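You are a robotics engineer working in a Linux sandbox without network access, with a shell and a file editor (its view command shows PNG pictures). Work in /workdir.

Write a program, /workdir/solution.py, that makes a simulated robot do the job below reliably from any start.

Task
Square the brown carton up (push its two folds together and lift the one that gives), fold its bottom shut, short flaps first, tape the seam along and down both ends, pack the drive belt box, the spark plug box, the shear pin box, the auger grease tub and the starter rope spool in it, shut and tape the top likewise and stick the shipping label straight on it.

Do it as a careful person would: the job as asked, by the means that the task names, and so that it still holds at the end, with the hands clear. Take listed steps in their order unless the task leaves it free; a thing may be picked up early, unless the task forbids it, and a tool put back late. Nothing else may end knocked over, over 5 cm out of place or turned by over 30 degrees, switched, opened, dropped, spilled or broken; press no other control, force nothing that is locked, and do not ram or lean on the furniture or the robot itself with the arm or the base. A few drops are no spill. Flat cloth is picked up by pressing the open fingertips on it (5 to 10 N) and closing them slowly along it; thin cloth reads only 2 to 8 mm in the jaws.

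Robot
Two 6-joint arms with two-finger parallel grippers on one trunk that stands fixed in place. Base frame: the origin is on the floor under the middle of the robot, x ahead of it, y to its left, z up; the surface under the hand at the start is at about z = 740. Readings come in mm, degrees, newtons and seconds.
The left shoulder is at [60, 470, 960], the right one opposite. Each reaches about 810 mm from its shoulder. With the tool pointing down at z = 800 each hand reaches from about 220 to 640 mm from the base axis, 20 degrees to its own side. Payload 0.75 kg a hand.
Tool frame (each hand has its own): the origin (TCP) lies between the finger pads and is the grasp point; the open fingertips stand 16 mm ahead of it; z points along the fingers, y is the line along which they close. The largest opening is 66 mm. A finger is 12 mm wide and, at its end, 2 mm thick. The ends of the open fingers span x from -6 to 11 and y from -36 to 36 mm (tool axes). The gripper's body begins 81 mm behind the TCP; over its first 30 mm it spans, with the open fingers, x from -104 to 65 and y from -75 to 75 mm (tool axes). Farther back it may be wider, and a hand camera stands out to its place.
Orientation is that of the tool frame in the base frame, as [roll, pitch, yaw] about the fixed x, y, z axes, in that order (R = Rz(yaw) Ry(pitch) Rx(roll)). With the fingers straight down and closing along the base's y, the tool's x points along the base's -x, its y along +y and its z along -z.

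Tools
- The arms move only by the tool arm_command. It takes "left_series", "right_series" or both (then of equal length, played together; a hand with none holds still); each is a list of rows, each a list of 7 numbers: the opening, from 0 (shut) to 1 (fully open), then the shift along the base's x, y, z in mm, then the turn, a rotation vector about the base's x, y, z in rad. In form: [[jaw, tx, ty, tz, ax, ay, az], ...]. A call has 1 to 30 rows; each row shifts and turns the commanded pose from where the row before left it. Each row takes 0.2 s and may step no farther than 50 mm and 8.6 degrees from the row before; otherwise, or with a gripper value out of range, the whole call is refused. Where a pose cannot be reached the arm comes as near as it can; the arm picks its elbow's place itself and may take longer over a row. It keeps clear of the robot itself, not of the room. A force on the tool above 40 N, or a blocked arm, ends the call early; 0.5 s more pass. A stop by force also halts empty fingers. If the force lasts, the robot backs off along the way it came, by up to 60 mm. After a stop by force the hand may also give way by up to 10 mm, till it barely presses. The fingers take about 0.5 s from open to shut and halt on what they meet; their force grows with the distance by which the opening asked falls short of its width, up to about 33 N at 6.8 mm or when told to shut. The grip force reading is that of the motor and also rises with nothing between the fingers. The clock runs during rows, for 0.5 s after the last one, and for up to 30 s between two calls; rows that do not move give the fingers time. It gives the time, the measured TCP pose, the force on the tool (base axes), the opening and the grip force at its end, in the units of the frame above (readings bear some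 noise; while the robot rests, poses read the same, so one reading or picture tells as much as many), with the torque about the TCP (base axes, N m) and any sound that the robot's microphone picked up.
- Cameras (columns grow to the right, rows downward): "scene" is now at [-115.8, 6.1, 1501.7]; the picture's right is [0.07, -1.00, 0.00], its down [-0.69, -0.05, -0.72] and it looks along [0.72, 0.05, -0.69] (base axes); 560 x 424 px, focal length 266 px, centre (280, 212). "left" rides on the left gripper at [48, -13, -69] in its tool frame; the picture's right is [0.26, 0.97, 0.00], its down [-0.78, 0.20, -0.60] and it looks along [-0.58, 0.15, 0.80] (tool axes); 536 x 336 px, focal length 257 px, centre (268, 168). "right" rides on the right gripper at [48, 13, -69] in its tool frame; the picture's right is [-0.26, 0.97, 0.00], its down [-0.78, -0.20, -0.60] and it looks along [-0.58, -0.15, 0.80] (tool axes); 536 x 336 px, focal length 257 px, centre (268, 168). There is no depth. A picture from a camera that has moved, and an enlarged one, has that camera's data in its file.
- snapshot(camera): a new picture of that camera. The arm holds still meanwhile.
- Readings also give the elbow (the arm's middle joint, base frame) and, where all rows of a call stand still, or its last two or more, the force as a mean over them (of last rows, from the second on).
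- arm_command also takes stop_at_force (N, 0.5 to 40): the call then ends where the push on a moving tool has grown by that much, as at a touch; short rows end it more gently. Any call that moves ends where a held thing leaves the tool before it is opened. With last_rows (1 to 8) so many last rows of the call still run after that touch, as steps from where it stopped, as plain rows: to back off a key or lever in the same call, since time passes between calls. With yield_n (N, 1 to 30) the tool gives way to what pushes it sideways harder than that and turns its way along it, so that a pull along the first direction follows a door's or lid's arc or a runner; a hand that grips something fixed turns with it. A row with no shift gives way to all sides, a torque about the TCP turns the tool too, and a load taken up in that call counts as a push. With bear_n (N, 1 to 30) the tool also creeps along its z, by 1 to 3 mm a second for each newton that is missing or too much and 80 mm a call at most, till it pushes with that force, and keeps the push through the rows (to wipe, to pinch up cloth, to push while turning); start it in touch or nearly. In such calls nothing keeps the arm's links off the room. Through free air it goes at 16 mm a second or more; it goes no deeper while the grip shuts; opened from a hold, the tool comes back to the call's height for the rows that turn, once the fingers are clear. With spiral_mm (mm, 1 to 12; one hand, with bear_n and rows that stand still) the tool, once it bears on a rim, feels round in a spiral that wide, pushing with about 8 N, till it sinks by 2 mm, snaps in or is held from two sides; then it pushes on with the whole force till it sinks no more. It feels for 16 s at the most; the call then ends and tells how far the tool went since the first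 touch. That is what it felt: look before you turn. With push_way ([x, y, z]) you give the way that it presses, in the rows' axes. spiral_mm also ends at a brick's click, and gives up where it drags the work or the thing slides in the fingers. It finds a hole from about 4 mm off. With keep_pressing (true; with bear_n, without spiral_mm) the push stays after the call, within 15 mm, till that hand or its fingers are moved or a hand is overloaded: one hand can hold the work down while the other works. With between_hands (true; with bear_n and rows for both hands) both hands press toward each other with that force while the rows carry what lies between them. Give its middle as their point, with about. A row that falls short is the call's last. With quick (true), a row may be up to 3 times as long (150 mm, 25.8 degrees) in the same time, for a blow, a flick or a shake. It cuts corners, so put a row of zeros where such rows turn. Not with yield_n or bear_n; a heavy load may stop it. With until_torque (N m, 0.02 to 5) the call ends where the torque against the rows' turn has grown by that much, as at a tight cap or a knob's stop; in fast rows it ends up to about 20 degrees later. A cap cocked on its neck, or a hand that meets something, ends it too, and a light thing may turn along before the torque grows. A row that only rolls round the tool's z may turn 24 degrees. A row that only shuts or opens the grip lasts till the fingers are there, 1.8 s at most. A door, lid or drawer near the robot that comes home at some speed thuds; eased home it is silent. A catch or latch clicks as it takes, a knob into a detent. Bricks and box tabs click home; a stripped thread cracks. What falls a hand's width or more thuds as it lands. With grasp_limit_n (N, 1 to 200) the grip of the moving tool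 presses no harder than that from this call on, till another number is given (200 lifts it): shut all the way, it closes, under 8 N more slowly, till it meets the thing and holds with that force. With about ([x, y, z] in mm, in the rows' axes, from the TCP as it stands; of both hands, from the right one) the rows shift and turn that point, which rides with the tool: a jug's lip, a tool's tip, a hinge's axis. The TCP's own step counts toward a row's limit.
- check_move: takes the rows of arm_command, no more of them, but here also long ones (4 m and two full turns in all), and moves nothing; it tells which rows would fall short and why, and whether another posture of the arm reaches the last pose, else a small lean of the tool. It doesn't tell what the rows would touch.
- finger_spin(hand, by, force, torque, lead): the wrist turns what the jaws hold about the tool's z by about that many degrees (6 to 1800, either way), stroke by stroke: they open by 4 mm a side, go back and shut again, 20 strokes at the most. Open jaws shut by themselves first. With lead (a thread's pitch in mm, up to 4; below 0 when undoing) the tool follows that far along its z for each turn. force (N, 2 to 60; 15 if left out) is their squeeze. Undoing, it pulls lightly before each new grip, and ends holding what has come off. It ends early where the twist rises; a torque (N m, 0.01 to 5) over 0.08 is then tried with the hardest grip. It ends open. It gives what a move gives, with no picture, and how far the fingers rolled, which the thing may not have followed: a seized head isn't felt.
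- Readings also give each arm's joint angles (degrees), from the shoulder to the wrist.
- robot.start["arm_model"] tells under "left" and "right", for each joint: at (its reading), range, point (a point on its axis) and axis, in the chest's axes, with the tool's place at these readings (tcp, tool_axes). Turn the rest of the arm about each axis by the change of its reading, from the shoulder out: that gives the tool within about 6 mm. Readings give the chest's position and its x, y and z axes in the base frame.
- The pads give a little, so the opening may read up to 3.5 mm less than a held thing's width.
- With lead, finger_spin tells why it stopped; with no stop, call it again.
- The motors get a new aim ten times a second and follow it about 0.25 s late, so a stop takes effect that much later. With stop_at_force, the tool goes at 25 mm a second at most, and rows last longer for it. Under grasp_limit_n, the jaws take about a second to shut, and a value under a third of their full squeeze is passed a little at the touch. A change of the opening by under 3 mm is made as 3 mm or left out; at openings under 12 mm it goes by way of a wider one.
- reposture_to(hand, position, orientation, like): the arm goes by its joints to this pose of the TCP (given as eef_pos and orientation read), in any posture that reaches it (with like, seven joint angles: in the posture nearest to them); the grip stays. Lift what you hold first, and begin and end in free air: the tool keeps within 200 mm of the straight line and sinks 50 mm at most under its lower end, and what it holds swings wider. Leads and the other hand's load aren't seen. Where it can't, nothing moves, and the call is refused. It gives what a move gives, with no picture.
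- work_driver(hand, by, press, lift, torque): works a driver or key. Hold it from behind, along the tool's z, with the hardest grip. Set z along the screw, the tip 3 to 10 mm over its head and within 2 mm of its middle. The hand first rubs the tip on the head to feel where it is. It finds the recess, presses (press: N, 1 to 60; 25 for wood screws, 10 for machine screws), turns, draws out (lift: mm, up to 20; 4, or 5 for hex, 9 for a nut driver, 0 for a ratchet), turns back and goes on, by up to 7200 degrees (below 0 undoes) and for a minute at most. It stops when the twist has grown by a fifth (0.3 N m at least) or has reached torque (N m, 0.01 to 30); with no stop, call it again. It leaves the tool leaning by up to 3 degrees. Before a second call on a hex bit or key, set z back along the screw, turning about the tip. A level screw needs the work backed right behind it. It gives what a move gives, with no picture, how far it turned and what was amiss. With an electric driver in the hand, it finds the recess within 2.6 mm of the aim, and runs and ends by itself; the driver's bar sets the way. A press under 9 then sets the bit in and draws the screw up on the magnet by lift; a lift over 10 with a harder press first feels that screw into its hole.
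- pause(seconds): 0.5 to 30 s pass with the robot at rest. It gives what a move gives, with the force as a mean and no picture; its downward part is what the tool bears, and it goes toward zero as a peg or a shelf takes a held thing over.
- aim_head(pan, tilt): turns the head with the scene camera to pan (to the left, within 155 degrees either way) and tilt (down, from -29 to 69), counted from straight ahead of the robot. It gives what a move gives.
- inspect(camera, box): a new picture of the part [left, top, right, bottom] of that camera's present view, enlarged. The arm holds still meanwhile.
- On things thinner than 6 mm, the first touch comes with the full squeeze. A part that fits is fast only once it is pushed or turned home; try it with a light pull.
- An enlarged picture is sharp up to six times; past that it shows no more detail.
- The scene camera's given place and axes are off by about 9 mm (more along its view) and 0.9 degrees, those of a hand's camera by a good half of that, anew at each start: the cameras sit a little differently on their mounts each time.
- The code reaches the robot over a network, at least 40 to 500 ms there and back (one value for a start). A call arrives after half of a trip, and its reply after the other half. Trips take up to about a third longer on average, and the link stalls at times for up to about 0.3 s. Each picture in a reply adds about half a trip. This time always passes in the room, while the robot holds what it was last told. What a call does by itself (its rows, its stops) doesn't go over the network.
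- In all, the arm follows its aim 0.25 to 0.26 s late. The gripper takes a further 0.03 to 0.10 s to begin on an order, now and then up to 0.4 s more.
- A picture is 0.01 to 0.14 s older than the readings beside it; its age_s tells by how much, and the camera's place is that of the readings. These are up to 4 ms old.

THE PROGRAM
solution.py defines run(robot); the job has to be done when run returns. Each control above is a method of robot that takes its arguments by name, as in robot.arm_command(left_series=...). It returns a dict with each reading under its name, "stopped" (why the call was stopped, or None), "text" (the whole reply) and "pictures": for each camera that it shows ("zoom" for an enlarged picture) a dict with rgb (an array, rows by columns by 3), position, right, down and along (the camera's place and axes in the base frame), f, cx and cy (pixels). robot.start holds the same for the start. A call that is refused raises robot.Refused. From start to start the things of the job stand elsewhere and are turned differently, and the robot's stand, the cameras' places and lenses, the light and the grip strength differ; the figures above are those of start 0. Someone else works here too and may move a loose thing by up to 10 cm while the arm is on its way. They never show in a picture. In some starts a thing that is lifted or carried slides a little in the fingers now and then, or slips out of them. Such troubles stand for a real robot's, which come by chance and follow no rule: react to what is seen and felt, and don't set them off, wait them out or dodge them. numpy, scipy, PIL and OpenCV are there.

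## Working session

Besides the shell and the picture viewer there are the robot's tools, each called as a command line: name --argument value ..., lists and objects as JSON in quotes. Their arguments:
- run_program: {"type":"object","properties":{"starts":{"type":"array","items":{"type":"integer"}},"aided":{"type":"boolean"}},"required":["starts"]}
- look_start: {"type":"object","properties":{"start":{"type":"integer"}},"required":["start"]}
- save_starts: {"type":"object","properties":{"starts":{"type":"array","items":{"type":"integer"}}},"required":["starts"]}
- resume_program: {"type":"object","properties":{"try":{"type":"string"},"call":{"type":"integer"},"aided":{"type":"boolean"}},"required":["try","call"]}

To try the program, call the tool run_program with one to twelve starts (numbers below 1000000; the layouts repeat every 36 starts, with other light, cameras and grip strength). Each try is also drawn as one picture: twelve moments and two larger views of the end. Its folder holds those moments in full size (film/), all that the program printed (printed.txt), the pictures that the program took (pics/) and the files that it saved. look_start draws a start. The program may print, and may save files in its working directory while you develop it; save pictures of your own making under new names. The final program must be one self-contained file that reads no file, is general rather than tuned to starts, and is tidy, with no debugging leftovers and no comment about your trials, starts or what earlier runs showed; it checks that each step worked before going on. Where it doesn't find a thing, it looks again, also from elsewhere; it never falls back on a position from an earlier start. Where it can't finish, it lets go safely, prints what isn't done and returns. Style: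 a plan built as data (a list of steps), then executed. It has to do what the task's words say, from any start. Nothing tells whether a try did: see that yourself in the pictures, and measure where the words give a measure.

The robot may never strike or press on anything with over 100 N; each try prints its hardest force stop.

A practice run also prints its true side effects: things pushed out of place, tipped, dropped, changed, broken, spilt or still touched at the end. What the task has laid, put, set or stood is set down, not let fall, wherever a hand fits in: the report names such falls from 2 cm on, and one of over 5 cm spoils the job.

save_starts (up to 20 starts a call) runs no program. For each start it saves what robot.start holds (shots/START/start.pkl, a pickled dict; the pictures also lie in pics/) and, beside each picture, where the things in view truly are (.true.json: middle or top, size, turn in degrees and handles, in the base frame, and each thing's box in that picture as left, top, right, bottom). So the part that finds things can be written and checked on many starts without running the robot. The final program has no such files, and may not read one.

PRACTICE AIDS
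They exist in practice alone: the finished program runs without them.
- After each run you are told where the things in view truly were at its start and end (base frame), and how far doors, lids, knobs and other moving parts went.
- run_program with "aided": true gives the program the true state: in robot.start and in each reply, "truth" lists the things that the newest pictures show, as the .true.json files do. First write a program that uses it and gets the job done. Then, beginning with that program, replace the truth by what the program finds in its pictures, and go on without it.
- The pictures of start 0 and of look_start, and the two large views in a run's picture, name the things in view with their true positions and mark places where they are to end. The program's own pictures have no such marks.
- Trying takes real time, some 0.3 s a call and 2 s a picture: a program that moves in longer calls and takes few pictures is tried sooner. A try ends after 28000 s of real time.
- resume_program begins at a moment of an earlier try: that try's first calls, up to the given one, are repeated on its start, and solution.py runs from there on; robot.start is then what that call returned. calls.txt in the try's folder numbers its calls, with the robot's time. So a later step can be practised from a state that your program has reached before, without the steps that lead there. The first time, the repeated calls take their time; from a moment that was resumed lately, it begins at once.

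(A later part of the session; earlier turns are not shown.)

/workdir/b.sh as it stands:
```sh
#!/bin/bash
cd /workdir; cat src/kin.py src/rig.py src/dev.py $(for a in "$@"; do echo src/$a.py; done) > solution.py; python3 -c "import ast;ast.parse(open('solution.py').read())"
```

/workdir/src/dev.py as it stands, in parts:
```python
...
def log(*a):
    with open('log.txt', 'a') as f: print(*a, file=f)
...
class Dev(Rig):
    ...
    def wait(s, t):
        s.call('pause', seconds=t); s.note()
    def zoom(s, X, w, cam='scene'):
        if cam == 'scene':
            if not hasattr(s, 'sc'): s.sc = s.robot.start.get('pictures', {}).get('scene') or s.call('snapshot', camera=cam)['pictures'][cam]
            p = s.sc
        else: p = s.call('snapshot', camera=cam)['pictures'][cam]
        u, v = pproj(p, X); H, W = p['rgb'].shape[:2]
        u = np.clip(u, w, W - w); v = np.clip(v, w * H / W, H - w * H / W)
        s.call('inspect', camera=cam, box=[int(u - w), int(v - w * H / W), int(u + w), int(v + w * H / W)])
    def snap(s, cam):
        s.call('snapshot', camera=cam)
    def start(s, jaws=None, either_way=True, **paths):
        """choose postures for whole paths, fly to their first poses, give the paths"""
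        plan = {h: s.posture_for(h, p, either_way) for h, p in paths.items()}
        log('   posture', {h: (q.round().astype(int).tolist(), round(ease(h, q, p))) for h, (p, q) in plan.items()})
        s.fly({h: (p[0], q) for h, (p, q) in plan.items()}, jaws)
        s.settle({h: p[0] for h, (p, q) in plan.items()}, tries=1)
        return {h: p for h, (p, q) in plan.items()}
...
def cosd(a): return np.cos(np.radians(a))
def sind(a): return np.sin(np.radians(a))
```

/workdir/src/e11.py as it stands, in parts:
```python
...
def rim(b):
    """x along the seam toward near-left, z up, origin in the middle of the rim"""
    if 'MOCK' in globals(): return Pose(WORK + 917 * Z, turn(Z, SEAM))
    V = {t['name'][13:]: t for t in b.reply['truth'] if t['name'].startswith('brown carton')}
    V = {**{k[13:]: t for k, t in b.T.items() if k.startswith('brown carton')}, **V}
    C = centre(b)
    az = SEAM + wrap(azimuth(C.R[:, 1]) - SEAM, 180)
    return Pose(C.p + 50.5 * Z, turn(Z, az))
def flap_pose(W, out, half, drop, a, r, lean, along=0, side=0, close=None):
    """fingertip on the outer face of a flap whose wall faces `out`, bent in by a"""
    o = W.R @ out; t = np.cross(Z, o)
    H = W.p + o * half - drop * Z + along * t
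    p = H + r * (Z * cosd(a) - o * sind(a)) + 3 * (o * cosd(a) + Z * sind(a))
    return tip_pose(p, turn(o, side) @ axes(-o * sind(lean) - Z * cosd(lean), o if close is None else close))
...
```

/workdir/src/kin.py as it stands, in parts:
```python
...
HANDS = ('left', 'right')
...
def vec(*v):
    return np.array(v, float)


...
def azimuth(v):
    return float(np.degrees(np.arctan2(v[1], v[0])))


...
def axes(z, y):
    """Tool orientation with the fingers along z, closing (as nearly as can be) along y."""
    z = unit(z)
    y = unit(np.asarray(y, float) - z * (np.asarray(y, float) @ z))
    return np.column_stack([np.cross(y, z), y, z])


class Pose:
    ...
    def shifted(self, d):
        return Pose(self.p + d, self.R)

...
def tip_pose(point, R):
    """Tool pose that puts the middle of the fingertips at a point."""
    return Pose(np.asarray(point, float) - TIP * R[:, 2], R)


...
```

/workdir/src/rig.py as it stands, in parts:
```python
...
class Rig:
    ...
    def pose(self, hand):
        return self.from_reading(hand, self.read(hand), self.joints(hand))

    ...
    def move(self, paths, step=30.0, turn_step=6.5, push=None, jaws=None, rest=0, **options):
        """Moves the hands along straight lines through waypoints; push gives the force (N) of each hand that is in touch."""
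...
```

View /workdir/v/a.png

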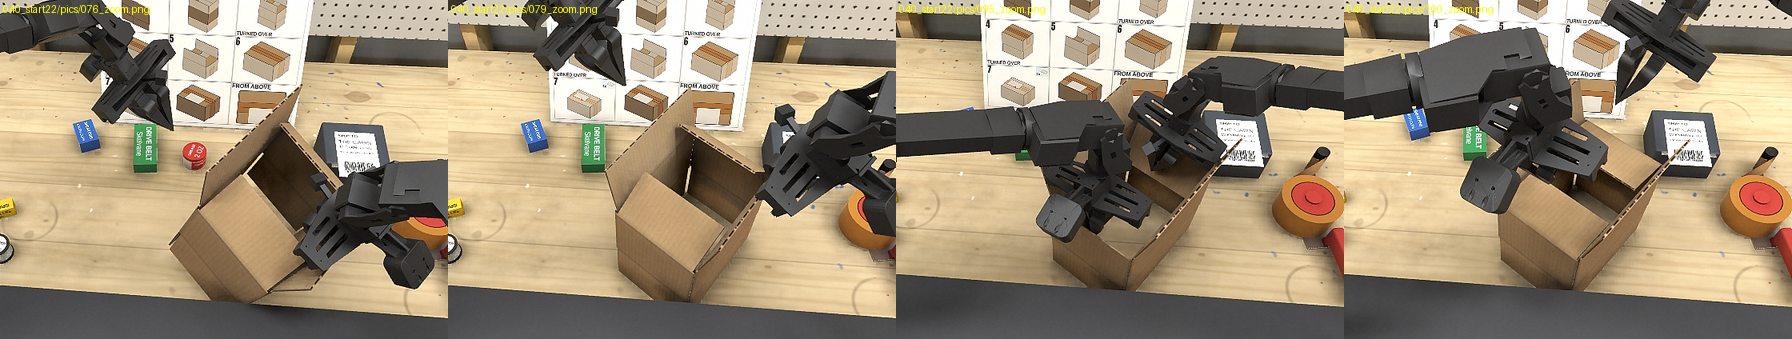

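```bash
cd /workdir; cat > src/e15.py <<'E'
def longs2(b):
    W = rim(b); log('rim', W.p, azimuth(W.R[:, 0]))
    out = {'left': -Y, 'right': Y}
    keys = [(-45, 100, 45), (-35, 58, 45), (0, 55, 45), (15, 55, 45), (30, 55, 45), (45, 52, 45), (60, 50, 45), (75, 48, 42), (88, 48, 42), (40, 60, 45), (0, 110, 45)]
    b.tag = 'long above'
    b.move({h: b.pose(h).shifted(30 * Z + 80 * Y * (1 if h == 'left' else -1)) for h in HANDS})
    P = b.start(jaws={'left': 0, 'right': 0}, **{h: [flap_pose(W, out[h], 76.6, 0, *k, side=-20 if h == 'left' else 20) for k in keys] for h in HANDS})
    for i in range(1, len(keys)):
        b.tag = f'long {keys[i]}'
        if b.move({h: P[h][i] for h in HANDS}, step=12): break
        if i in (8, 10): b.zoom(W.p, 110)
def press(b):
    W = rim(b); log('rim', W.p, azimuth(W.R[:, 0]))
    m = W.R[:, 0]; R = axes(-m * sind(30) - Z * cosd(30), W.R[:, 1])
    b.tag = 'press above'
    b.move({'right': b.pose('right').shifted(-170 * Y + 30 * Z)})
    P = b.start(jaws={'left': 66}, left=[tip_pose(W @ vec(35, 0, z), R) for z in (80, 3)])['left']
    b.tag = 'press'
    b.move({'left': P[1]}, step=10, push={'left': -12 * Z}, rest=2)
    b.zoom(W.p, 110); b.snap('left')
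def run(robot):
    b = Dev(robot); b.wait(0.5)
    longs2(b); press(b)
    g = b.T.get('red tape gun'); log(g)
    if g: b.zoom(g['centre'], 60)
E
./b.sh e11 e15; python3 mock.py 22; tail -3 runs/040_start22/calls.txt | cut -c1-100
```

```text
time 27 tags 13
77 122.8 s arm_command
78 125.2 s arm_command
79 125.3 s inspect
```

```bash
cd /workdir && ls && ls src && cat b.sh show.sh && wc -l src/*.py && cat src/kin.py src/rig.py
```

```text
b.sh
fr.py
jh.py
lay.py
mock.py
mont.py
ortho.py
pics
runs
shots
show.sh
showm.sh
solution.py
src
st.py
st2.py
start0
v
dev.py
e1.py
e10.py
e11.py
e12.py
e13.py
e14.py
e15.py
e2.py
e3.py
e4.py
e5.py
e6.py
e7.py
e8.py
e9.py
gun.py
kin.py
rig.py
x0.py
xbody.py
#!/bin/bash
cd /workdir; cat src/kin.py src/rig.py src/dev.py $(for a in "$@"; do echo src/$a.py; done) > solution.py; python3 -c "import ast;ast.parse(open('solution.py').read())"
#!/bin/bash
# show.sh [cols] [scale] [glob]
d=$(ls -d runs/* | tail -1); date; echo $d; cat $d/log.txt | cut -c1-${W:-260}; tail -5 $d/printed.txt | cut -c1-300
python3 mont.py v/a.png ${1:-3} ${2:-1} $(ls $d/pics/${3:-*}.png | grep -v /000_)
   77 src/dev.py
   20 src/e1.py
   42 src/e10.py
   69 src/e11.py
   19 src/e12.py
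   25 src/e13.py
   31 src/e14.py
   25 src/e15.py
   17 src/e2.py
   23 src/e3.py
   20 src/e4.py
   18 src/e5.py
   10 src/e6.py
   65 src/e7.py
   21 src/e8.py
   29 src/e9.py
   14 src/gun.py
  153 src/kin.py
  171 src/rig.py
   65 src/x0.py
  124 src/xbody.py
 1038 total
import numpy as np
from scipy.spatial.transform import Rotation

# ---------------------------------------------------------------- geometry

X, Y, Z = np.eye(3)
HANDS = ('left', 'right')
TABLE = 740.0
TIP = 16.0


def vec(*v):
    return np.array(v, float)


def unit(v):
    v = np.asarray(v, float)
    return v / np.linalg.norm(v)


def turn(axis, degrees):
    return Rotation.from_rotvec(unit(axis) * np.radians(degrees)).as_matrix()


def rotvec(R):
    return Rotation.from_matrix(R).as_rotvec()


def from_rotvec(v):
    return Rotation.from_rotvec(v).as_matrix()


def heading(degrees):
    return vec(np.cos(np.radians(degrees)), np.sin(np.radians(degrees)), 0)


def azimuth(v):
    return float(np.degrees(np.arctan2(v[1], v[0])))


def wrap(a, period=360.0):
    return (a + period / 2) % period - period / 2


def axes(z, y):
    """Tool orientation with the fingers along z, closing (as nearly as can be) along y."""
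    z = unit(z)
    y = unit(np.asarray(y, float) - z * (np.asarray(y, float) @ z))
    return np.column_stack([np.cross(y, z), y, z])


class Pose:
    """A rigid placement: position p (mm) and orientation R."""

    def __init__(self, p, R=np.eye(3)):
        self.p, self.R = np.array(p, float), np.array(R, float)

    def __matmul__(self, other):
        if isinstance(other, Pose):
            return Pose(self.p + self.R @ other.p, self.R @ other.R)
        return self.p + np.asarray(other, float) @ self.R.T

    def inv(self):
        return Pose(-self.R.T @ self.p, self.R.T)

    def shifted(self, d):
        return Pose(self.p + d, self.R)

    def turned(self, axis, degrees, about):
        Q = turn(axis, degrees)
        return Pose(about + Q @ (self.p - about), Q @ self.R)

    def toward(self, other, t):
        return Pose(self.p + t * (other.p - self.p), from_rotvec(t * rotvec(other.R @ self.R.T)) @ self.R)

    def gap(self, other):
        return np.linalg.norm(other.p - self.p), np.degrees(np.linalg.norm(rotvec(other.R @ self.R.T)))


def tip_pose(point, R):
    """Tool pose that puts the middle of the fingertips at a point."""
    return Pose(np.asarray(point, float) - TIP * R[:, 2], R)


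# ---------------------------------------------------------------- arm kinematics

SHOULDER = {'left': vec(60, 470, 960), 'right': vec(60, -470, 960)}
MIRROR = {'left': vec(-1, 1, 1, -1, 1, -1), 'right': np.ones(6)}
UPPER, UPPER_LEAN, FORE, HAND = 305.85, 11.227, 300.0, 199.7
JOINT_LOW = vec(-175, -104, 2, -175, -105, -175)
JOINT_HIGH = vec(175, 70, 178, 175, 126, 175)
WRIST_TO_TOOL = np.array([[0, 0, 1.0], [0, 1, 0], [-1, 0, 0]])


def about_axis(i, degrees):
    c, s = np.cos(np.radians(degrees)), np.sin(np.radians(degrees))
    j, k = (i + 1) % 3, (i + 2) % 3
    R = np.eye(3)
    R[j, j], R[j, k], R[k, j], R[k, k] = c, -s, s, c
    return R


def forward(hand, joints):
    """Tool pose, elbow and wrist for six joint angles."""
    q = np.asarray(joints, float) * MIRROR[hand]
    waist = about_axis(2, q[0])
    elbow = SHOULDER[hand] + waist @ about_axis(1, q[1] + UPPER_LEAN) @ Z * UPPER
    fore = waist @ about_axis(1, q[1] + q[2] - 90)
    wrist = elbow + fore[:, 0] * FORE
    R = fore @ about_axis(0, q[3]) @ about_axis(1, q[4]) @ about_axis(0, q[5]) @ WRIST_TO_TOOL
    return Pose(wrist + HAND * R[:, 2], R), elbow, wrist


def postures(hand, pose):
    """The elbow-up joint solutions (wrist as it is, wrist flipped), limits not applied."""
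    w = pose.p - HAND * pose.R[:, 2] - SHOULDER[hand]
    d = np.linalg.norm(w)
    if not 60 < d < UPPER + FORE:
        return []
    q0 = azimuth(w)
    rise = np.degrees(np.arcsin(w[2] / d))
    q1 = 90 - rise - np.degrees(np.arccos((UPPER ** 2 + d * d - FORE ** 2) / (2 * UPPER * d))) - UPPER_LEAN
    q2 = 180 - np.degrees(np.arccos((UPPER ** 2 + FORE ** 2 - d * d) / (2 * UPPER * FORE))) + UPPER_LEAN
    M = (about_axis(2, q0) @ about_axis(1, q1 + q2 - 90)).T @ pose.R @ WRIST_TO_TOOL.T
    q4 = np.degrees(np.arccos(np.clip(M[0, 0], -1, 1)))
    q3 = np.degrees(np.arctan2(M[1, 0], -M[2, 0]))
    q5 = np.degrees(np.arctan2(M[0, 1], M[0, 2]))
    return [vec(q0, q1, q2, q3, q4, q5) * MIRROR[hand],
            vec(q0, q1, q2, wrap(q3 + 180), -q4, wrap(q5 + 180)) * MIRROR[hand]]


def slack(q):
    """Degrees left to the nearest joint limit, or to the outstretched elbow."""
    return float(min((q - JOINT_LOW).min(), (JOINT_HIGH - q).min(), q[2] - UPPER_LEAN - 8))


def follow(hand, q, poses):
    """Joint angles along a dense list of poses, continuing from q; None where a pose is out of reach."""
    out = []
    for pose in poses:
        options = [q + wrap(s - q) for s in postures(hand, pose)]
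        if not options:
            return None
        q = min(options, key=lambda s: np.abs(s - q).sum())
        out.append(q)
    return np.array(out)


def jacobian(hand, q):
    """TCP shift (mm) and turn (rad) for each degree of each joint, as columns."""
    here = forward(hand, q)[0]
    moved = [forward(hand, q + 0.01 * e)[0] for e in np.eye(6)]
    return np.array([np.r_[m.p - here.p, rotvec(m.R @ here.R.T)] / 0.01 for m in moved]).T


# ---------------------------------------------------------------- moving the arms

FRICTION = vec(0.17, 0.93, 0.38, 0.2, 0.22, 0.15)
COMPLIANCE = vec(0.3, 0.25, 0.22, 0.5, 0.3, 2.0)
OPENING = 66.0


class Stuck(Exception):
    """A step cannot be done or did not work."""


def give(hand, q, force):
    """Degrees by which each joint has to be told to go beyond its place for the tool to push with a force."""
    return COMPLIANCE * np.degrees(force @ jacobian(hand, q)[:3]) / 1000 if np.any(force) else np.zeros(6)


def subdivide(starts, paths, step, turn_step):
    """Poses for each hand, a row apart, that pass the hands' waypoints together."""
    dense = {h: [] for h in paths}
    here = dict(starts)
    for i in range(max(len(p) for p in paths.values())):
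        goals = {h: p[min(i, len(p) - 1)] for h, p in paths.items()}
        gaps = [here[h].gap(goals[h]) for h in paths]
        n = max(1, int(np.ceil(max(max(d / step, a / turn_step) for d, a in gaps) - 1e-6)))
        for h in paths:
            dense[h] += [here[h].toward(goals[h], (k + 1) / n) for k in range(n)]
        here = goals
    return dense


def ease(hand, q, poses):
    """Degrees to spare along poses, from joint limits and the straight wrist; negative if they cannot be followed."""
    dense = subdivide({hand: poses[0]}, {hand: poses}, 40, 10)[hand]
    path = follow(hand, q, dense)
    if path is None:
        return -180.0
    return min(min(slack(s), s[4] * np.sign(path[0][4]) - 8) for s in path)


class Rig:
    """The two arms. Goals are true poses; the joints' friction is made up for in the rows."""

    def __init__(self, robot):
        self.robot = robot
        self.reply = dict(robot.start)
        self.aim = {h: self.read(h) for h in HANDS}
        self.lag = {h: np.zeros(6) for h in HANDS}
        self.strain = {h: np.zeros(6) for h in HANDS}
        self.jaw = {h: 1.0 for h in HANDS}
        self.pressing = {h: False for h in HANDS}

    def call(self, name, **arguments):
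        self.reply.update({'stopped': None, 'pictures': {}, **getattr(self.robot, name)(**arguments)})
        return self.reply

    def read(self, hand):
        angles = self.reply[hand + '_orientation']
        return Pose(self.reply[hand + '_eef_pos'], Rotation.from_euler('xyz', angles, degrees=True).as_matrix())

    def joints(self, hand):
        return np.delete(self.reply[hand + '_joint angles'], 2)

    def force(self, hand):
        return vec(*self.reply[hand + '_contact_force'])

    def width(self, hand):
        return self.reply[hand + '_width']

    def to_reading(self, hand, pose, q):
        return pose

    def from_reading(self, hand, pose, q):
        return pose

    def pose(self, hand):
        return self.from_reading(hand, self.read(hand), self.joints(hand))

    def goal(self, hand):
        """Where the hand is told to be: beyond what it touches while it presses."""
        return self.from_reading(hand, self.aim[hand], self.joints(hand)) if self.pressing[hand] else self.pose(hand)

    def rows(self, hand, poses, push):
        """Rows through true poses that build up a push on the way; with each, the state that it leaves."""
        start = self.aim[hand] if self.pressing[hand] else self.read(hand)
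        q = follow(hand, self.joints(hand), [start])
        q = self.joints(hand) if q is None else q[0]
        lag, strain = self.lag[hand], self.strain[hand]
        before = forward(hand, q + strain + lag)[0]
        out = []
        for i, pose in enumerate(poses):
            aim = self.to_reading(hand, pose, q)
            path = follow(hand, q, [aim])
            if path is None or slack(path[0]) < -4:
                raise Stuck(f'the {hand} hand cannot reach {np.round(pose.p)}')
            was = q + strain
            q = path[0]
            strain = strain + (give(hand, q, push) - strain) / max(1, min(3, len(poses)) - i)
            lag = np.clip(lag + 6 * (q + strain - was), -FRICTION, FRICTION)
            after = forward(hand, q + strain + lag)[0]
            shift, spin = after.p - before.p, rotvec(after.R @ before.R.T)
            share = min(1.0, 49.5 / max(np.linalg.norm(shift), 1e-9), 0.149 / max(np.linalg.norm(spin), 1e-9))
            before = before.toward(after, share)
            out.append(([float(v) for v in (self.jaw[hand], *(share * shift), *(share * spin))], aim, lag, strain))
        return out

    def move(self, paths, step=30.0, turn_step=6.5, push=None, jaws=None, rest=0, **options):
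        """Moves the hands along straight lines through waypoints; push gives the force (N) of each hand that is in touch."""
        paths = {h: p if isinstance(p, list) else [p] for h, p in paths.items()}
        push = push or {}
        for h, width in (jaws or {}).items():
            self.jaw[h] = float(np.clip(width / OPENING, 0, 1))
        for h in (*push, *(jaws or {})):
            paths.setdefault(h, [self.goal(h)])
        dense = subdivide({h: self.goal(h) for h in paths}, paths, step, turn_step)
        plans = {h: self.rows(h, dense[h] + dense[h][-1:] * rest, push.get(h, np.zeros(3))) for h in paths}
        count = len(next(iter(plans.values())))
        for i in range(0, count, 30):
            self.call('arm_command', **{h + '_series': [r[0] for r in plans[h][i:i + 30]] for h in paths}, **options)
            for h in paths:
                _, self.aim[h], self.lag[h], self.strain[h] = plans[h][min(i + 30, count) - 1]
                self.pressing[h] = h in push
            if self.reply['stopped']:
                for h in HANDS:
                    self.pressing[h], self.lag[h], self.strain[h] = False, np.zeros(6), np.zeros(6)
                break
        return self.reply['stopped']

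    def shift(self, shifts, **options):
        return self.move({h: self.goal(h).shifted(d) for h, d in shifts.items()}, **options)

    def settle(self, goals, within=2.5, tries=2):
        """Corrects free hands until they read within some millimetres of their goals."""
        for _ in range(tries):
            off = {h: g for h, g in goals.items() if self.pose(h).gap(g)[0] > within or self.pose(h).gap(g)[1] > 2}
            if not off:
                break
            self.move(off)

    def posture_for(self, hand, poses, either_way=True):
        """Picks the way round (the jaws are alike) and the wrist posture that suit a whole path; gives (poses, joints)."""
        now, best = self.joints(hand), None
        for way in (poses, [p.turned(p.R[:, 2], 180, p.p) for p in poses])[:1 + either_way]:
            for q in postures(hand, way[0]):
                spare = ease(hand, q, way)
                cost = -min(spare, 25) + 0.04 * np.abs(q - now)[3:].sum() + 8 * (q[4] < 0) + 1000 * (spare < 0)
                if best is None or cost < best[0]:
                    best = cost, way, q
        if best is None or best[0] > 500:
            raise Stuck(f'the {hand} hand has no posture for {np.round(poses[0].p)}')
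        return best[1:]

    def fly(self, targets, jaws=None):
        """Takes free hands to (pose, joints) by their joints."""
        paths = {}
        for h, (pose, q) in targets.items():
            now = self.joints(h)
            if q[4] * now[4] < 0 or min(abs(q[4]), abs(now[4])) < 8:
                aim = self.to_reading(h, pose, q)
                self.call('reposture_to', hand=h, position=[float(v) for v in aim.p],
                          orientation=[float(v) for v in Rotation.from_matrix(aim.R).as_euler('xyz', degrees=True)],
                          like=[float(v) for v in np.insert(q, 2, 0)])
                self.pressing[h], self.lag[h] = False, FRICTION * np.sign(q - now)
                paths[h] = [pose] * 12
            else:
                between = [now + (q - now) * (k + 1) / 12 for k in range(11)]
                paths[h] = [self.from_reading(h, forward(h, s)[0], s) for s in between] + [pose]
        for h in paths:
            paths[h] = paths[h] if paths[h][0] is not paths[h][-1] or len(paths) > 1 else paths[h][:1]
        return self.move(paths, step=38, turn_step=7.5, jaws=jaws)
```

```bash
cd /workdir && cat src/dev.py src/e10.py src/e11.py src/e14.py src/e15.py src/gun.py mock.py
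```

```text
import pickle, time
np.set_printoptions(precision=1, suppress=True, linewidth=200)
def log(*a):
    with open('log.txt', 'a') as f: print(*a, file=f)
def short(name):
    return ''.join(w[0] for w in name.split()[2:]).upper()
def pproj(p, X):
    d = np.array(X, float) - p['position']; z = d @ p['along']
    return p['cx'] + p['f'] * (d @ p['right']) / z, p['cy'] + p['f'] * (d @ p['down']) / z
class Dev(Rig):
    def __init__(s, robot):
        super().__init__(robot); s.n = 0; s.T = {}; s.tag = 'start'; s.hist = []; s.shown = None
        s.jaw = {h: min(1.0, s.width(h) / 66) if s.reply[h + '_finger_force'] < 3 else 0.0 for h in HANDS}
        s.note()
    def call(s, name, **kw):
        r = super().call(name, **kw); s.n += 1
        for t in r.get('truth', []): s.T[t['name']] = t
        s.hist.append((s.n, name, s.tag, {k: v for k, v in r.items() if k != 'pictures'}))
        if 'short' in r['text']: log('   TEXT', [l for l in r['text'].split('\n') if 'short' in l][0][:200])
        return r
    def move(s, paths, **kw):
        r = super().move(paths, **kw)
        s.hist[-1][3]['cmd'] = {h: (follow(h, s.joints(h), [s.aim[h]])[0], s.lag[h], s.strain[h]) for h in HANDS if s.pressing[h]}
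        s.note(list(paths) + [h for h in HANDS if h not in paths and (h in (kw.get('jaws') or {}) or h in (kw.get('push') or {}))]); return r
    def note(s, hs=()):
        for t in s.reply.get('truth', []): s.T[t['name']] = t
        pickle.dump(s.hist, open('hist.pkl', 'wb'))
        o = f"#{s.n} t{s.reply['clock']:.0f} {s.tag}"
        for h in hs:
            m = s.read(h); c = s.aim[h]; I = lambda v: ' '.join('%d' % round(x) for x in v)
            o += f" |{h[0]} {I(m.p)} e {I(m.p - c.p)} F {I(s.force(h))} w{s.width(h):.0f}"
        if s.reply.get('stopped'): o += ' STOP ' + str(s.reply['stopped'])[:90]
        tr = s.reply.get('truth', [])
        w = ' '.join(f"{short(t['name'])}={t['now']:.0f}" for t in sorted(tr, key=lambda t: t['name']) if 'now' in t and 'carton' in t['name'] and abs(t['now']) > 2.2 and short(t['name']) != 'BW')
        for t in tr:
            if t['name'] in ('brown carton', 'red tape gun'): w += f" {t['name'].split()[-1][:3]} {' '.join('%d' % v for v in t['centre'])} y{t['yaw']:.0f} t{t['tilt']}"
        if w != s.shown: o += ' || ' + w
        s.shown = w
        for l in s.reply['text'].split('\n'):
            if 'sound' in l.lower() or 'heard' in l.lower(): o += ' ' + l
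        log(o)
    def wait(s, t):
        s.call('pause', seconds=t); s.note()
    def zoom(s, X, w, cam='scene'):
        if cam == 'scene':
            if not hasattr(s, 'sc'): s.sc = s.robot.start.get('pictures', {}).get('scene') or s.call('snapshot', camera=cam)['pictures'][cam]
            p = s.sc
        else: p = s.call('snapshot', camera=cam)['pictures'][cam]
        u, v = pproj(p, X); H, W = p['rgb'].shape[:2]
        u = np.clip(u, w, W - w); v = np.clip(v, w * H / W, H - w * H / W)
        s.call('inspect', camera=cam, box=[int(u - w), int(v - w * H / W), int(u + w), int(v + w * H / W)])
    def snap(s, cam):
        s.call('snapshot', camera=cam)
    def start(s, jaws=None, either_way=True, **paths):
        """choose postures for whole paths, fly to their first poses, give the paths"""
        plan = {h: s.posture_for(h, p, either_way) for h, p in paths.items()}
        log('   posture', {h: (q.round().astype(int).tolist(), round(ease(h, q, p))) for h, (p, q) in plan.items()})
        s.fly({h: (p[0], q) for h, (p, q) in plan.items()}, jaws)
        s.settle({h: p[0] for h, (p, q) in plan.items()}, tries=1)
        return {h: p for h, (p, q) in plan.items()}
    def carton(s, flat=False):
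        """frame: x = bottom to top, y = to the left wall, z = front to back; origin on the front wall's outer face"""
        V = {t['name'][13:]: t for t in s.reply['truth'] if t['name'].startswith('brown carton')}
        n = next(-vec(*V[k]['axis']) for k in ('left wall', 'back wall', 'right wall') if k in V)
        if flat: n[2] = 0
        k, sg = next((k, sg) for k, sg in (('front bottom flap', 1), ('front top flap', -1), ('back bottom flap', -1), ('back top flap', 1)) if k in V)
        u = sg * vec(*V[k]['axis']); n = unit(n); u = unit(u - n * (u @ n)); R = np.column_stack([n, u, np.cross(n, u)])
        if '' in V: return Pose(vec(*V['']['centre']) - 1.6 * R[:, 2], R)
        return Pose(vec(*V['inside']['top']) - R @ vec(-45, 0, 77.6), R)
    def angle(s):
        V = {t['name'][13:]: t for t in s.reply['truth'] if t['name'].startswith('brown carton')}
        return V['left wall']['now'] if 'left wall' in V else V['right wall']['now'] if 'right wall' in V else 180 - V['back wall']['now']
def finger_pose(point, R, side, width=66):
    return Pose(np.asarray(point, float) - TIP * R[:, 2] - side * (width / 2 + 1) * R[:, 1], R)
def cosd(a): return np.cos(np.radians(a))
def sind(a): return np.sin(np.radians(a))
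def square(b):
    C = b.carton(True); n, u = C.R[:, 0], C.R[:, 1]
    P = lambda f, s, z: C @ vec(f, s, z)
    RL = lambda a: axes(-u * sind(a) - Z * cosd(a), u)
    RR = lambda a: axes(u * sind(a) - Z * cosd(a), u)
    hook = lambda p, a, w=66: Pose(p - RR(a) @ vec(0, -w / 2, TIP), RR(a))
    b.tag = 'above'
    b.start(jaws={'left': 0, 'right': 66}, either_way=False, left=[tip_pose(P(0, 126, 40), RL(25))], right=[hook(P(0, -276, 40), 20)])
    b.tag = 'down'
    b.move({'left': tip_pose(P(0, 126, 0), RL(25)), 'right': hook(P(0, -276, 0), 20)}, step=12)
    b.move({}, push={'left': -4 * Z, 'right': -4 * Z}, rest=2)
    b.move({'right': b.pose('right').shifted(7.5 * Z)}, rest=2)
    b.tag = 'in'
    b.move({'left': b.pose('left').shifted(-14 * u), 'right': b.pose('right').shifted(16 * u)}, step=6, push={'left': -3 * Z - 8 * u, 'right': 8 * u})
    A = b.pose('left') @ vec(0, 0, TIP); D = b.pose('right') @ vec(0, -33, TIP)
    slide = lambda t: -0.7 * 150 * (1 - cosd(min(t, 86))) * u
    at = lambda t: D + 150 * (u * (1 - cosd(t)) + Z * (sind(t) - sind(2))) + slide(t)
    def toward(t):
        return unit(u * (220 + 150 * cosd(t)) - Z * 150 * sind(t))
    lean = lambda t: np.interp(t, [20, 90], [20, 25])
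    b.tag = 'lift'
    for t, F in ((6, 12), (12, 12), (22, 10), (35, 7), (50, 5), (68, 5), (86, 5)):
        b.tag = f't{t}'
        b.move({'left': tip_pose(A + slide(t) + Z * (t > 20) * 2, RL(np.interp(t, [30, 75], [25, 36]))), 'right': hook(at(t), lean(t))}, step=8,
               push={'left': -F * (toward(t) @ u) * u, 'right': F * toward(t)})
    b.zoom(P(0, -100, 60), 100)
    b.tag = 'bear'
    b.move({}, push={'right': 4 * u - 14 * Z}, rest=2)
    b.tag = 'left out'
    b.move({'left': b.pose('left').shifted(70 * u + 30 * Z)})
    b.move({'left': b.pose('left').shifted(90 * u + 120 * Z)})
    for t in (95, 105, 120, 135):
        b.tag = f't{t}'
        b.move({'right': hook(at(t), 25)}, step=8, push={'right': 4 * u * (t < 110) - 14 * Z})
    b.zoom(P(0, -100, 60), 100)
    b.tag = 'back'
    b.move({'right': [hook(at(t), 25) for t in (120, 105, 90, 75)]}, step=12, push={'right': 0 * Z})
    b.move({'right': b.pose('right').shifted(-20 * u + 50 * Z)})
    b.zoom(P(0, -100, 60), 100)
def run(robot):
    b = Dev(robot); b.wait(0.5)
    square(b)
def centre(b):
    C = b.carton(); t = b.angle()
    return Pose(C @ vec(0, -75 * cosd(t), 3.2 + 75 * sind(t)), C.R)
WORK = vec(350, -30, 0); SEAM = 145
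def tumble(b):
    C = centre(b); n, u = C.R[:, 0], C.R[:, 1]
    if 'MOCK' in globals(): C = Pose(vec(377, -44, 818), C.R)
    t = 82
    H = C @ vec(-50.5, -75 * cosd(t), 75 * sind(t) + 1.6)
    d = n * cosd(35) + u * sind(35)
    G = tip_pose(H - 56 * n, axes(d, Z))
    hold = C.inv() @ G
    bent = G.turned(u, 10, H); bent = bent.turned(u, 10, bent.p)
    near = bent.shifted(-18 * Z * 0); far = near.shifted(-45 * near.R[:, 2])
    up = Pose(WORK + (740 + 126.5) * Z, turn(Z, SEAM + 90) @ turn(Y, 90))
    def mid(tilt, yaw, z, k):
        return Pose(vec(*(C.p + k * (up.p - C.p))[:2], 740 + z), turn(Z, yaw * wrap(SEAM + 90 - azimuth(n))) @ turn(u, tilt) @ C.R)
    keys = [mid(20, 0, 125, 0), mid(45, 0.1, 170, 0), mid(70, 0.45, 185, 0.4), mid(90, 1, 170, 1), up]
    b.tag = 'above'
    P = b.start(jaws={'right': 56}, right=[far.shifted(40 * Z), far, near] + [k @ hold for k in keys])['right']
    b.tag = 'in'
    b.move({'right': P[1]}); b.settle({'right': P[1]})
    b.move({'right': P[2]}, step=15)
    b.tag = 'pinch'
    b.move({}, jaws={'right': 0}, rest=3)
    b.tag = 'carry'
    b.move({'right': P[3:7]}, step=20)
    b.move({'right': P[7]}, step=10, push={'right': -3 * Z})
    b.tag = 'out'
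    b.move({}, jaws={'right': 40}, rest=3)
    b.move({'right': P[7].shifted(-50 * P[7].R[:, 2])})
def rim(b):
    """x along the seam toward near-left, z up, origin in the middle of the rim"""
    if 'MOCK' in globals(): return Pose(WORK + 917 * Z, turn(Z, SEAM))
    V = {t['name'][13:]: t for t in b.reply['truth'] if t['name'].startswith('brown carton')}
    V = {**{k[13:]: t for k, t in b.T.items() if k.startswith('brown carton')}, **V}
    C = centre(b)
    az = SEAM + wrap(azimuth(C.R[:, 1]) - SEAM, 180)
    return Pose(C.p + 50.5 * Z, turn(Z, az))
def flap_pose(W, out, half, drop, a, r, lean, along=0, side=0, close=None):
    """fingertip on the outer face of a flap whose wall faces `out`, bent in by a"""
    o = W.R @ out; t = np.cross(Z, o)
    H = W.p + o * half - drop * Z + along * t
    p = H + r * (Z * cosd(a) - o * sind(a)) + 3 * (o * cosd(a) + Z * sind(a))
    return tip_pose(p, turn(o, side) @ axes(-o * sind(lean) - Z * cosd(lean), o if close is None else close))
def shorts(b):
    W = rim(b); log('rim', W.p, azimuth(W.R[:, 0]))
    out = {'left': X, 'right': -X}
    keys = [(-22, 95, 15), (-22, 64, 15), (0, 60, 15), (30, 58, 15), (60, 58, 15), (90, 52, 15), (100, 45, 15), (60, 55, 22), (15, 105, 22)]
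    b.tag = 'short above'
    P = b.start(jaws={'left': 0, 'right': 0}, **{h: [flap_pose(W, out[h], 111.6, 4, *k, side=(h == 'right') * np.interp(k[0], [30, 90], [20, 5])) for k in keys] for h in HANDS})
    for i in range(1, len(keys)):
        b.tag = f'short {keys[i]}'
        b.move({h: P[h][i] for h in HANDS}, step=12)
        if i in (6, 8): b.zoom(W.p, 110)
def longs(b):
    W = rim(b); log('rim', W.p, azimuth(W.R[:, 0]))
    out = {'left': -Y, 'right': Y}
    keys = [(-25, 95, 45), (-15, 60, 45), (0, 58, 45), (15, 58, 45), (30, 58, 45), (45, 55, 45), (60, 52, 45), (75, 50, 42), (88, 50, 42)]
    b.tag = 'long above'
    b.move({h: b.pose(h).shifted(60 * Z + 50 * Y * (1 if h == 'left' else -1)) for h in HANDS})
    P = b.start(jaws={'left': 0, 'right': 0}, **{h: [flap_pose(W, out[h], 76.6, 0, *k, side=-20 if h == 'left' else 20) for k in keys] for h in HANDS})
    for i in range(1, len(keys)):
        b.tag = f'long {keys[i]}'
        if b.move({h: P[h][i] for h in HANDS}, step=12): break
        if i in (4, 6, 8): b.zoom(W.p, 110)
def run(robot):
    b = Dev(robot); b.wait(0.5)
    tumble(b); shorts(b); longs(b)
def face_pose(W, out, half, drop, a, r, lean, along=0, side=0, face=1):
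    """closed fingertips, closing along the hinge, camera inward, on the outer (1) or inner (-1) face of a flap"""
    o = W.R @ out; t = np.cross(Z, o)
    H = W.p + o * half - drop * Z + along * t
    p = H + r * (Z * cosd(a) - o * sind(a)) + face * 6 * (o * cosd(a) + Z * sind(a))
    return tip_pose(p, turn(o, side) @ axes(-o * sind(lean) - Z * cosd(lean), t))
def spread(b):
    W = rim(b); log('rim', W.p, azimuth(W.R[:, 0]))
    out = {'left': -Y, 'right': Y}
    keys = [(10, 105, 25), (16, 62, 25), (-10, 60, 25), (-40, 60, 25), (-65, 60, 25), (-90, 58, 25), (-60, 60, 25), (-30, 110, 25)]
    b.tag = 'spread above'
    b.move({h: b.pose(h).shifted(40 * Z + 60 * Y * (1 if h == 'left' else -1)) for h in HANDS})
    P = b.start(jaws={'left': 0, 'right': 0}, either_way=False, **{h: [face_pose(W, out[h], 76.6, 0, *k, side=-15 if h == 'left' else 10, face=-1) for k in keys] for h in HANDS})
    for i in range(1, len(keys)):
        b.tag = f'spread {keys[i]}'
        if b.move({h: P[h][i] for h in HANDS}, step=12): break
        if i in (5, 7): b.zoom(W.p, 110)
def overbend(b):
    W = rim(b); log('rim', W.p, azimuth(W.R[:, 0]))
    out = {'left': X, 'right': -X}
    keys = [(-35, 125, 15), (10, 95, 15), (40, 58, 15), (70, 55, 15), (100, 55, 15), (120, 55, 8), (135, 55, 3), (150, 55, 0), (162, 55, -3), (130, 50, 5), (90, 45, 15), (20, 90, 15)]
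    b.tag = 'short above'
    b.move({h: b.pose(h).shifted(90 * Y * (1 if h == 'left' else -1)) for h in HANDS})
    P = b.start(jaws={'left': 0, 'right': 0}, either_way=False, **{h: [face_pose(W, out[h], 111.6, 4, *k, side=(h == 'right') * 12) for k in keys] for h in HANDS})
    for i in range(1, len(keys)):
        b.tag = f'short {keys[i]}'
        b.move({h: P[h][i] for h in HANDS}, step=12)
        if i in (8, 11): b.zoom(W.p, 110)
def run(robot):
    b = Dev(robot); b.wait(0.5)
    spread(b); overbend(b)
def longs2(b):
    W = rim(b); log('rim', W.p, azimuth(W.R[:, 0]))
    out = {'left': -Y, 'right': Y}
    keys = [(-45, 100, 45), (-35, 58, 45), (0, 55, 45), (15, 55, 45), (30, 55, 45), (45, 52, 45), (60, 50, 45), (75, 48, 42), (88, 48, 42), (40, 60, 45), (0, 110, 45)]
    b.tag = 'long above'
    b.move({h: b.pose(h).shifted(30 * Z + 80 * Y * (1 if h == 'left' else -1)) for h in HANDS})
    P = b.start(jaws={'left': 0, 'right': 0}, **{h: [flap_pose(W, out[h], 76.6, 0, *k, side=-20 if h == 'left' else 20) for k in keys] for h in HANDS})
    for i in range(1, len(keys)):
        b.tag = f'long {keys[i]}'
        if b.move({h: P[h][i] for h in HANDS}, step=12): break
        if i in (8, 10): b.zoom(W.p, 110)
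def press(b):
    W = rim(b); log('rim', W.p, azimuth(W.R[:, 0]))
    m = W.R[:, 0]; R = axes(-m * sind(30) - Z * cosd(30), W.R[:, 1])
    b.tag = 'press above'
    b.move({'right': b.pose('right').shifted(-170 * Y + 30 * Z)})
    P = b.start(jaws={'left': 66}, left=[tip_pose(W @ vec(35, 0, z), R) for z in (80, 3)])['left']
    b.tag = 'press'
    b.move({'left': P[1]}, step=10, push={'left': -12 * Z}, rest=2)
    b.zoom(W.p, 110); b.snap('left')
def run(robot):
    b = Dev(robot); b.wait(0.5)
    longs2(b); press(b)
    g = b.T.get('red tape gun'); log(g)
    if g: b.zoom(g['centre'], 60)
GRIP = Pose([-197, 33, -2], axes(-Z, Y))
def gun_lying(g):
    R = turn(Z, g['yaw']); return Pose(vec(*g['centre']) + R @ vec(141.5, -50.5, 0), R)
def use(p, motion, phi):
    m = heading(motion); R = np.column_stack([-Z, -m, np.cross(-Z, -m)])
    return Pose(p, R @ turn(Z, -phi))
def take_gun(b):
    G = gun_lying(b.T['red tape gun']) @ GRIP
    b.fly('over gun', right=G.shifted(Z * 90), flip=False, jr=0.8)
    b.to('down', right=G.shifted(Z * 3), step=15)
    b.go('grip', jr=0, rest=3)
    b.by('lift', right=Z * 130, step=20, rest=3)
    return G
HELD = Pose([-199, 33, -2], axes(-Z + X, Y))
"""kinematic dry run: python3 mock.py START ; prints slack / clearances for each tag"""
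import sys,pickle,os,runpy,traceback
import numpy as np
from scipy.spatial import cKDTree
from scipy.spatial.transform import Rotation
from lay import layout
exec(open('/workdir/src/kin.py').read())
def box(x,y,z,d=10):
    g=[np.linspace(a,b,max(2,int((b-a)/d)+1)) for a,b in (x,y,z)]
    return np.stack(np.meshgrid(*g),-1).reshape(-1,3)
def cyl(r,z0,z1): return np.array([[r*np.cos(a),r*np.sin(a),z] for a in np.arange(0,6.28,.4) for z in np.arange(z0,z1,12)])
BODY=np.r_[box((-28,28),(-75,75),(-111,-81)),box((-104,-28),(-22,22),(-111,-83)),box((36,65),(-22,22),(-105,-62)),cyl(36,-235,-111)]
def cloud(h,q,w):
    P,e,wr=forward(h,q)
    f=[[sx*(6+.42*min(d,60)),sy*(w/2+t*(2+.445*min(d,70))),16-d] for d in range(15,97,10) for sx in(-1,1) for sy in(-1,1) for t in (0,1)]
    a=unit(wr-e); R=axes(a,Z+.01)
    return np.r_[P@np.array(f),P@BODY,Pose(e,R)@cyl(28,0,290)]
class Robot:
    class Refused(Exception): pass
    def __init__(s,k):
        s.start=pickle.load(open(f'/workdir/shots/{k}/start.pkl','rb')); s.T=list(layout(k).values()); s.start['truth']=s.T
        s.q={h:np.delete(s.start[h+'_joint angles'],2) for h in HANDS}; s.w={h:66 for h in HANDS}; s.t=0; s.stat={}; s.dev=None
        s.start.update(s.reply(),pictures=s.start['pictures'])
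    def reply(s,**k):
        r=dict(clock=s.t,text='',stopped=None,truth=s.T,pictures={})
        for h in HANDS:
            P=forward(h,s.q[h])[0]
            r.update({h+'_eef_pos':list(P.p),h+'_orientation':list(Rotation.from_matrix(P.R).as_euler('xyz',degrees=True)),h+'_joint angles':list(np.insert(s.q[h],2,0)),h+'_contact_force':[0,0,0],h+'_moment':[0,0,0],h+'_width':s.w[h],h+'_finger_force':0})
        r.update(k); return r
    def check(s,hs):
        f=sys._getframe()
        while f and not hasattr(f.f_locals.get('s',None),'tag'): f=f.f_back
        tag=f.f_locals['s'].tag if f else '?'
        C={h:cloud(h,s.q[h],s.w[h]) for h in HANDS}; st=s.stat.setdefault(tag,{})
        def low(k,v): st[k]=min(st.get(k,1e9),v)
        low('mutual',cKDTree(C['left']).query(C['right'])[0].min())
        for h in hs:
            c=C[h]; low(h[0]+'.slack',slack(s.q[h])); low(h[0]+'.q4',abs(s.q[h][4])); low(h[0]+'.table',c[32:,2].min()-740+30*0)
            low(h[0]+'.stand',np.hypot(np.maximum(c[:,0]-193,0),np.maximum(c[:,2]-833,0)).min())
    def arm_command(s,**k):
        hs=[h for h in HANDS if h+'_series' in k]; n=len(k[hs[0]+'_series']); assert 0<n<=30
        for i in range(n):
            for h in hs:
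                r=k[h+'_series'][i]; P=forward(h,s.q[h])[0]; assert np.linalg.norm(r[1:4])<=50 and np.linalg.norm(r[4:])<=.1501
                q=follow(h,s.q[h],[Pose(P.p+r[1:4],from_rotvec(r[4:])@P.R)]); s.w[h]=66*r[0]
                if q is not None: s.q[h]=q[0]
            s.check(hs); s.t+=.2
        s.t+=.8; return s.reply()
    def reposture_to(s,hand,position,orientation,like):
        s.q[hand]=follow(hand,np.delete(like,2),[Pose(position,Rotation.from_euler('xyz',orientation,degrees=True).as_matrix())])[0]; s.t+=3; return s.reply()
    def pause(s,seconds): s.t+=seconds; return s.reply()
    def snapshot(s,camera): return s.reply(pictures={camera:s.start['pictures'][camera]})
    def inspect(s,camera,box): return s.reply(pictures={'zoom':s.start['pictures'][camera]})
    def aim_head(s,**k): return s.reply()
if __name__=='__main__':
    r=Robot(int(sys.argv[1])); os.makedirs('/tmp/mock',exist_ok=True); os.chdir('/tmp/mock'); open('log.txt','w').close()
    g=runpy.run_path('/workdir/solution.py'); g['run'].__globals__['COMPLIANCE'][:]=0; g['run'].__globals__['FRICTION'][:]=0; g['run'].__globals__['MOCK']=True
    try: g['run'](r)
    except Exception: print(''.join(traceback.format_exc().splitlines(True)[-12:]))
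    lim={'mutual':40,'slack':15,'q4':22,'table':15,'stand':25}
    for t,st in r.stat.items():
        bad={k:round(v) for k,v in st.items() if v<lim[k.split('.')[-1]]}
        if bad: print(t,bad)
    print('time',round(r.t),'tags',len(r.stat))
```

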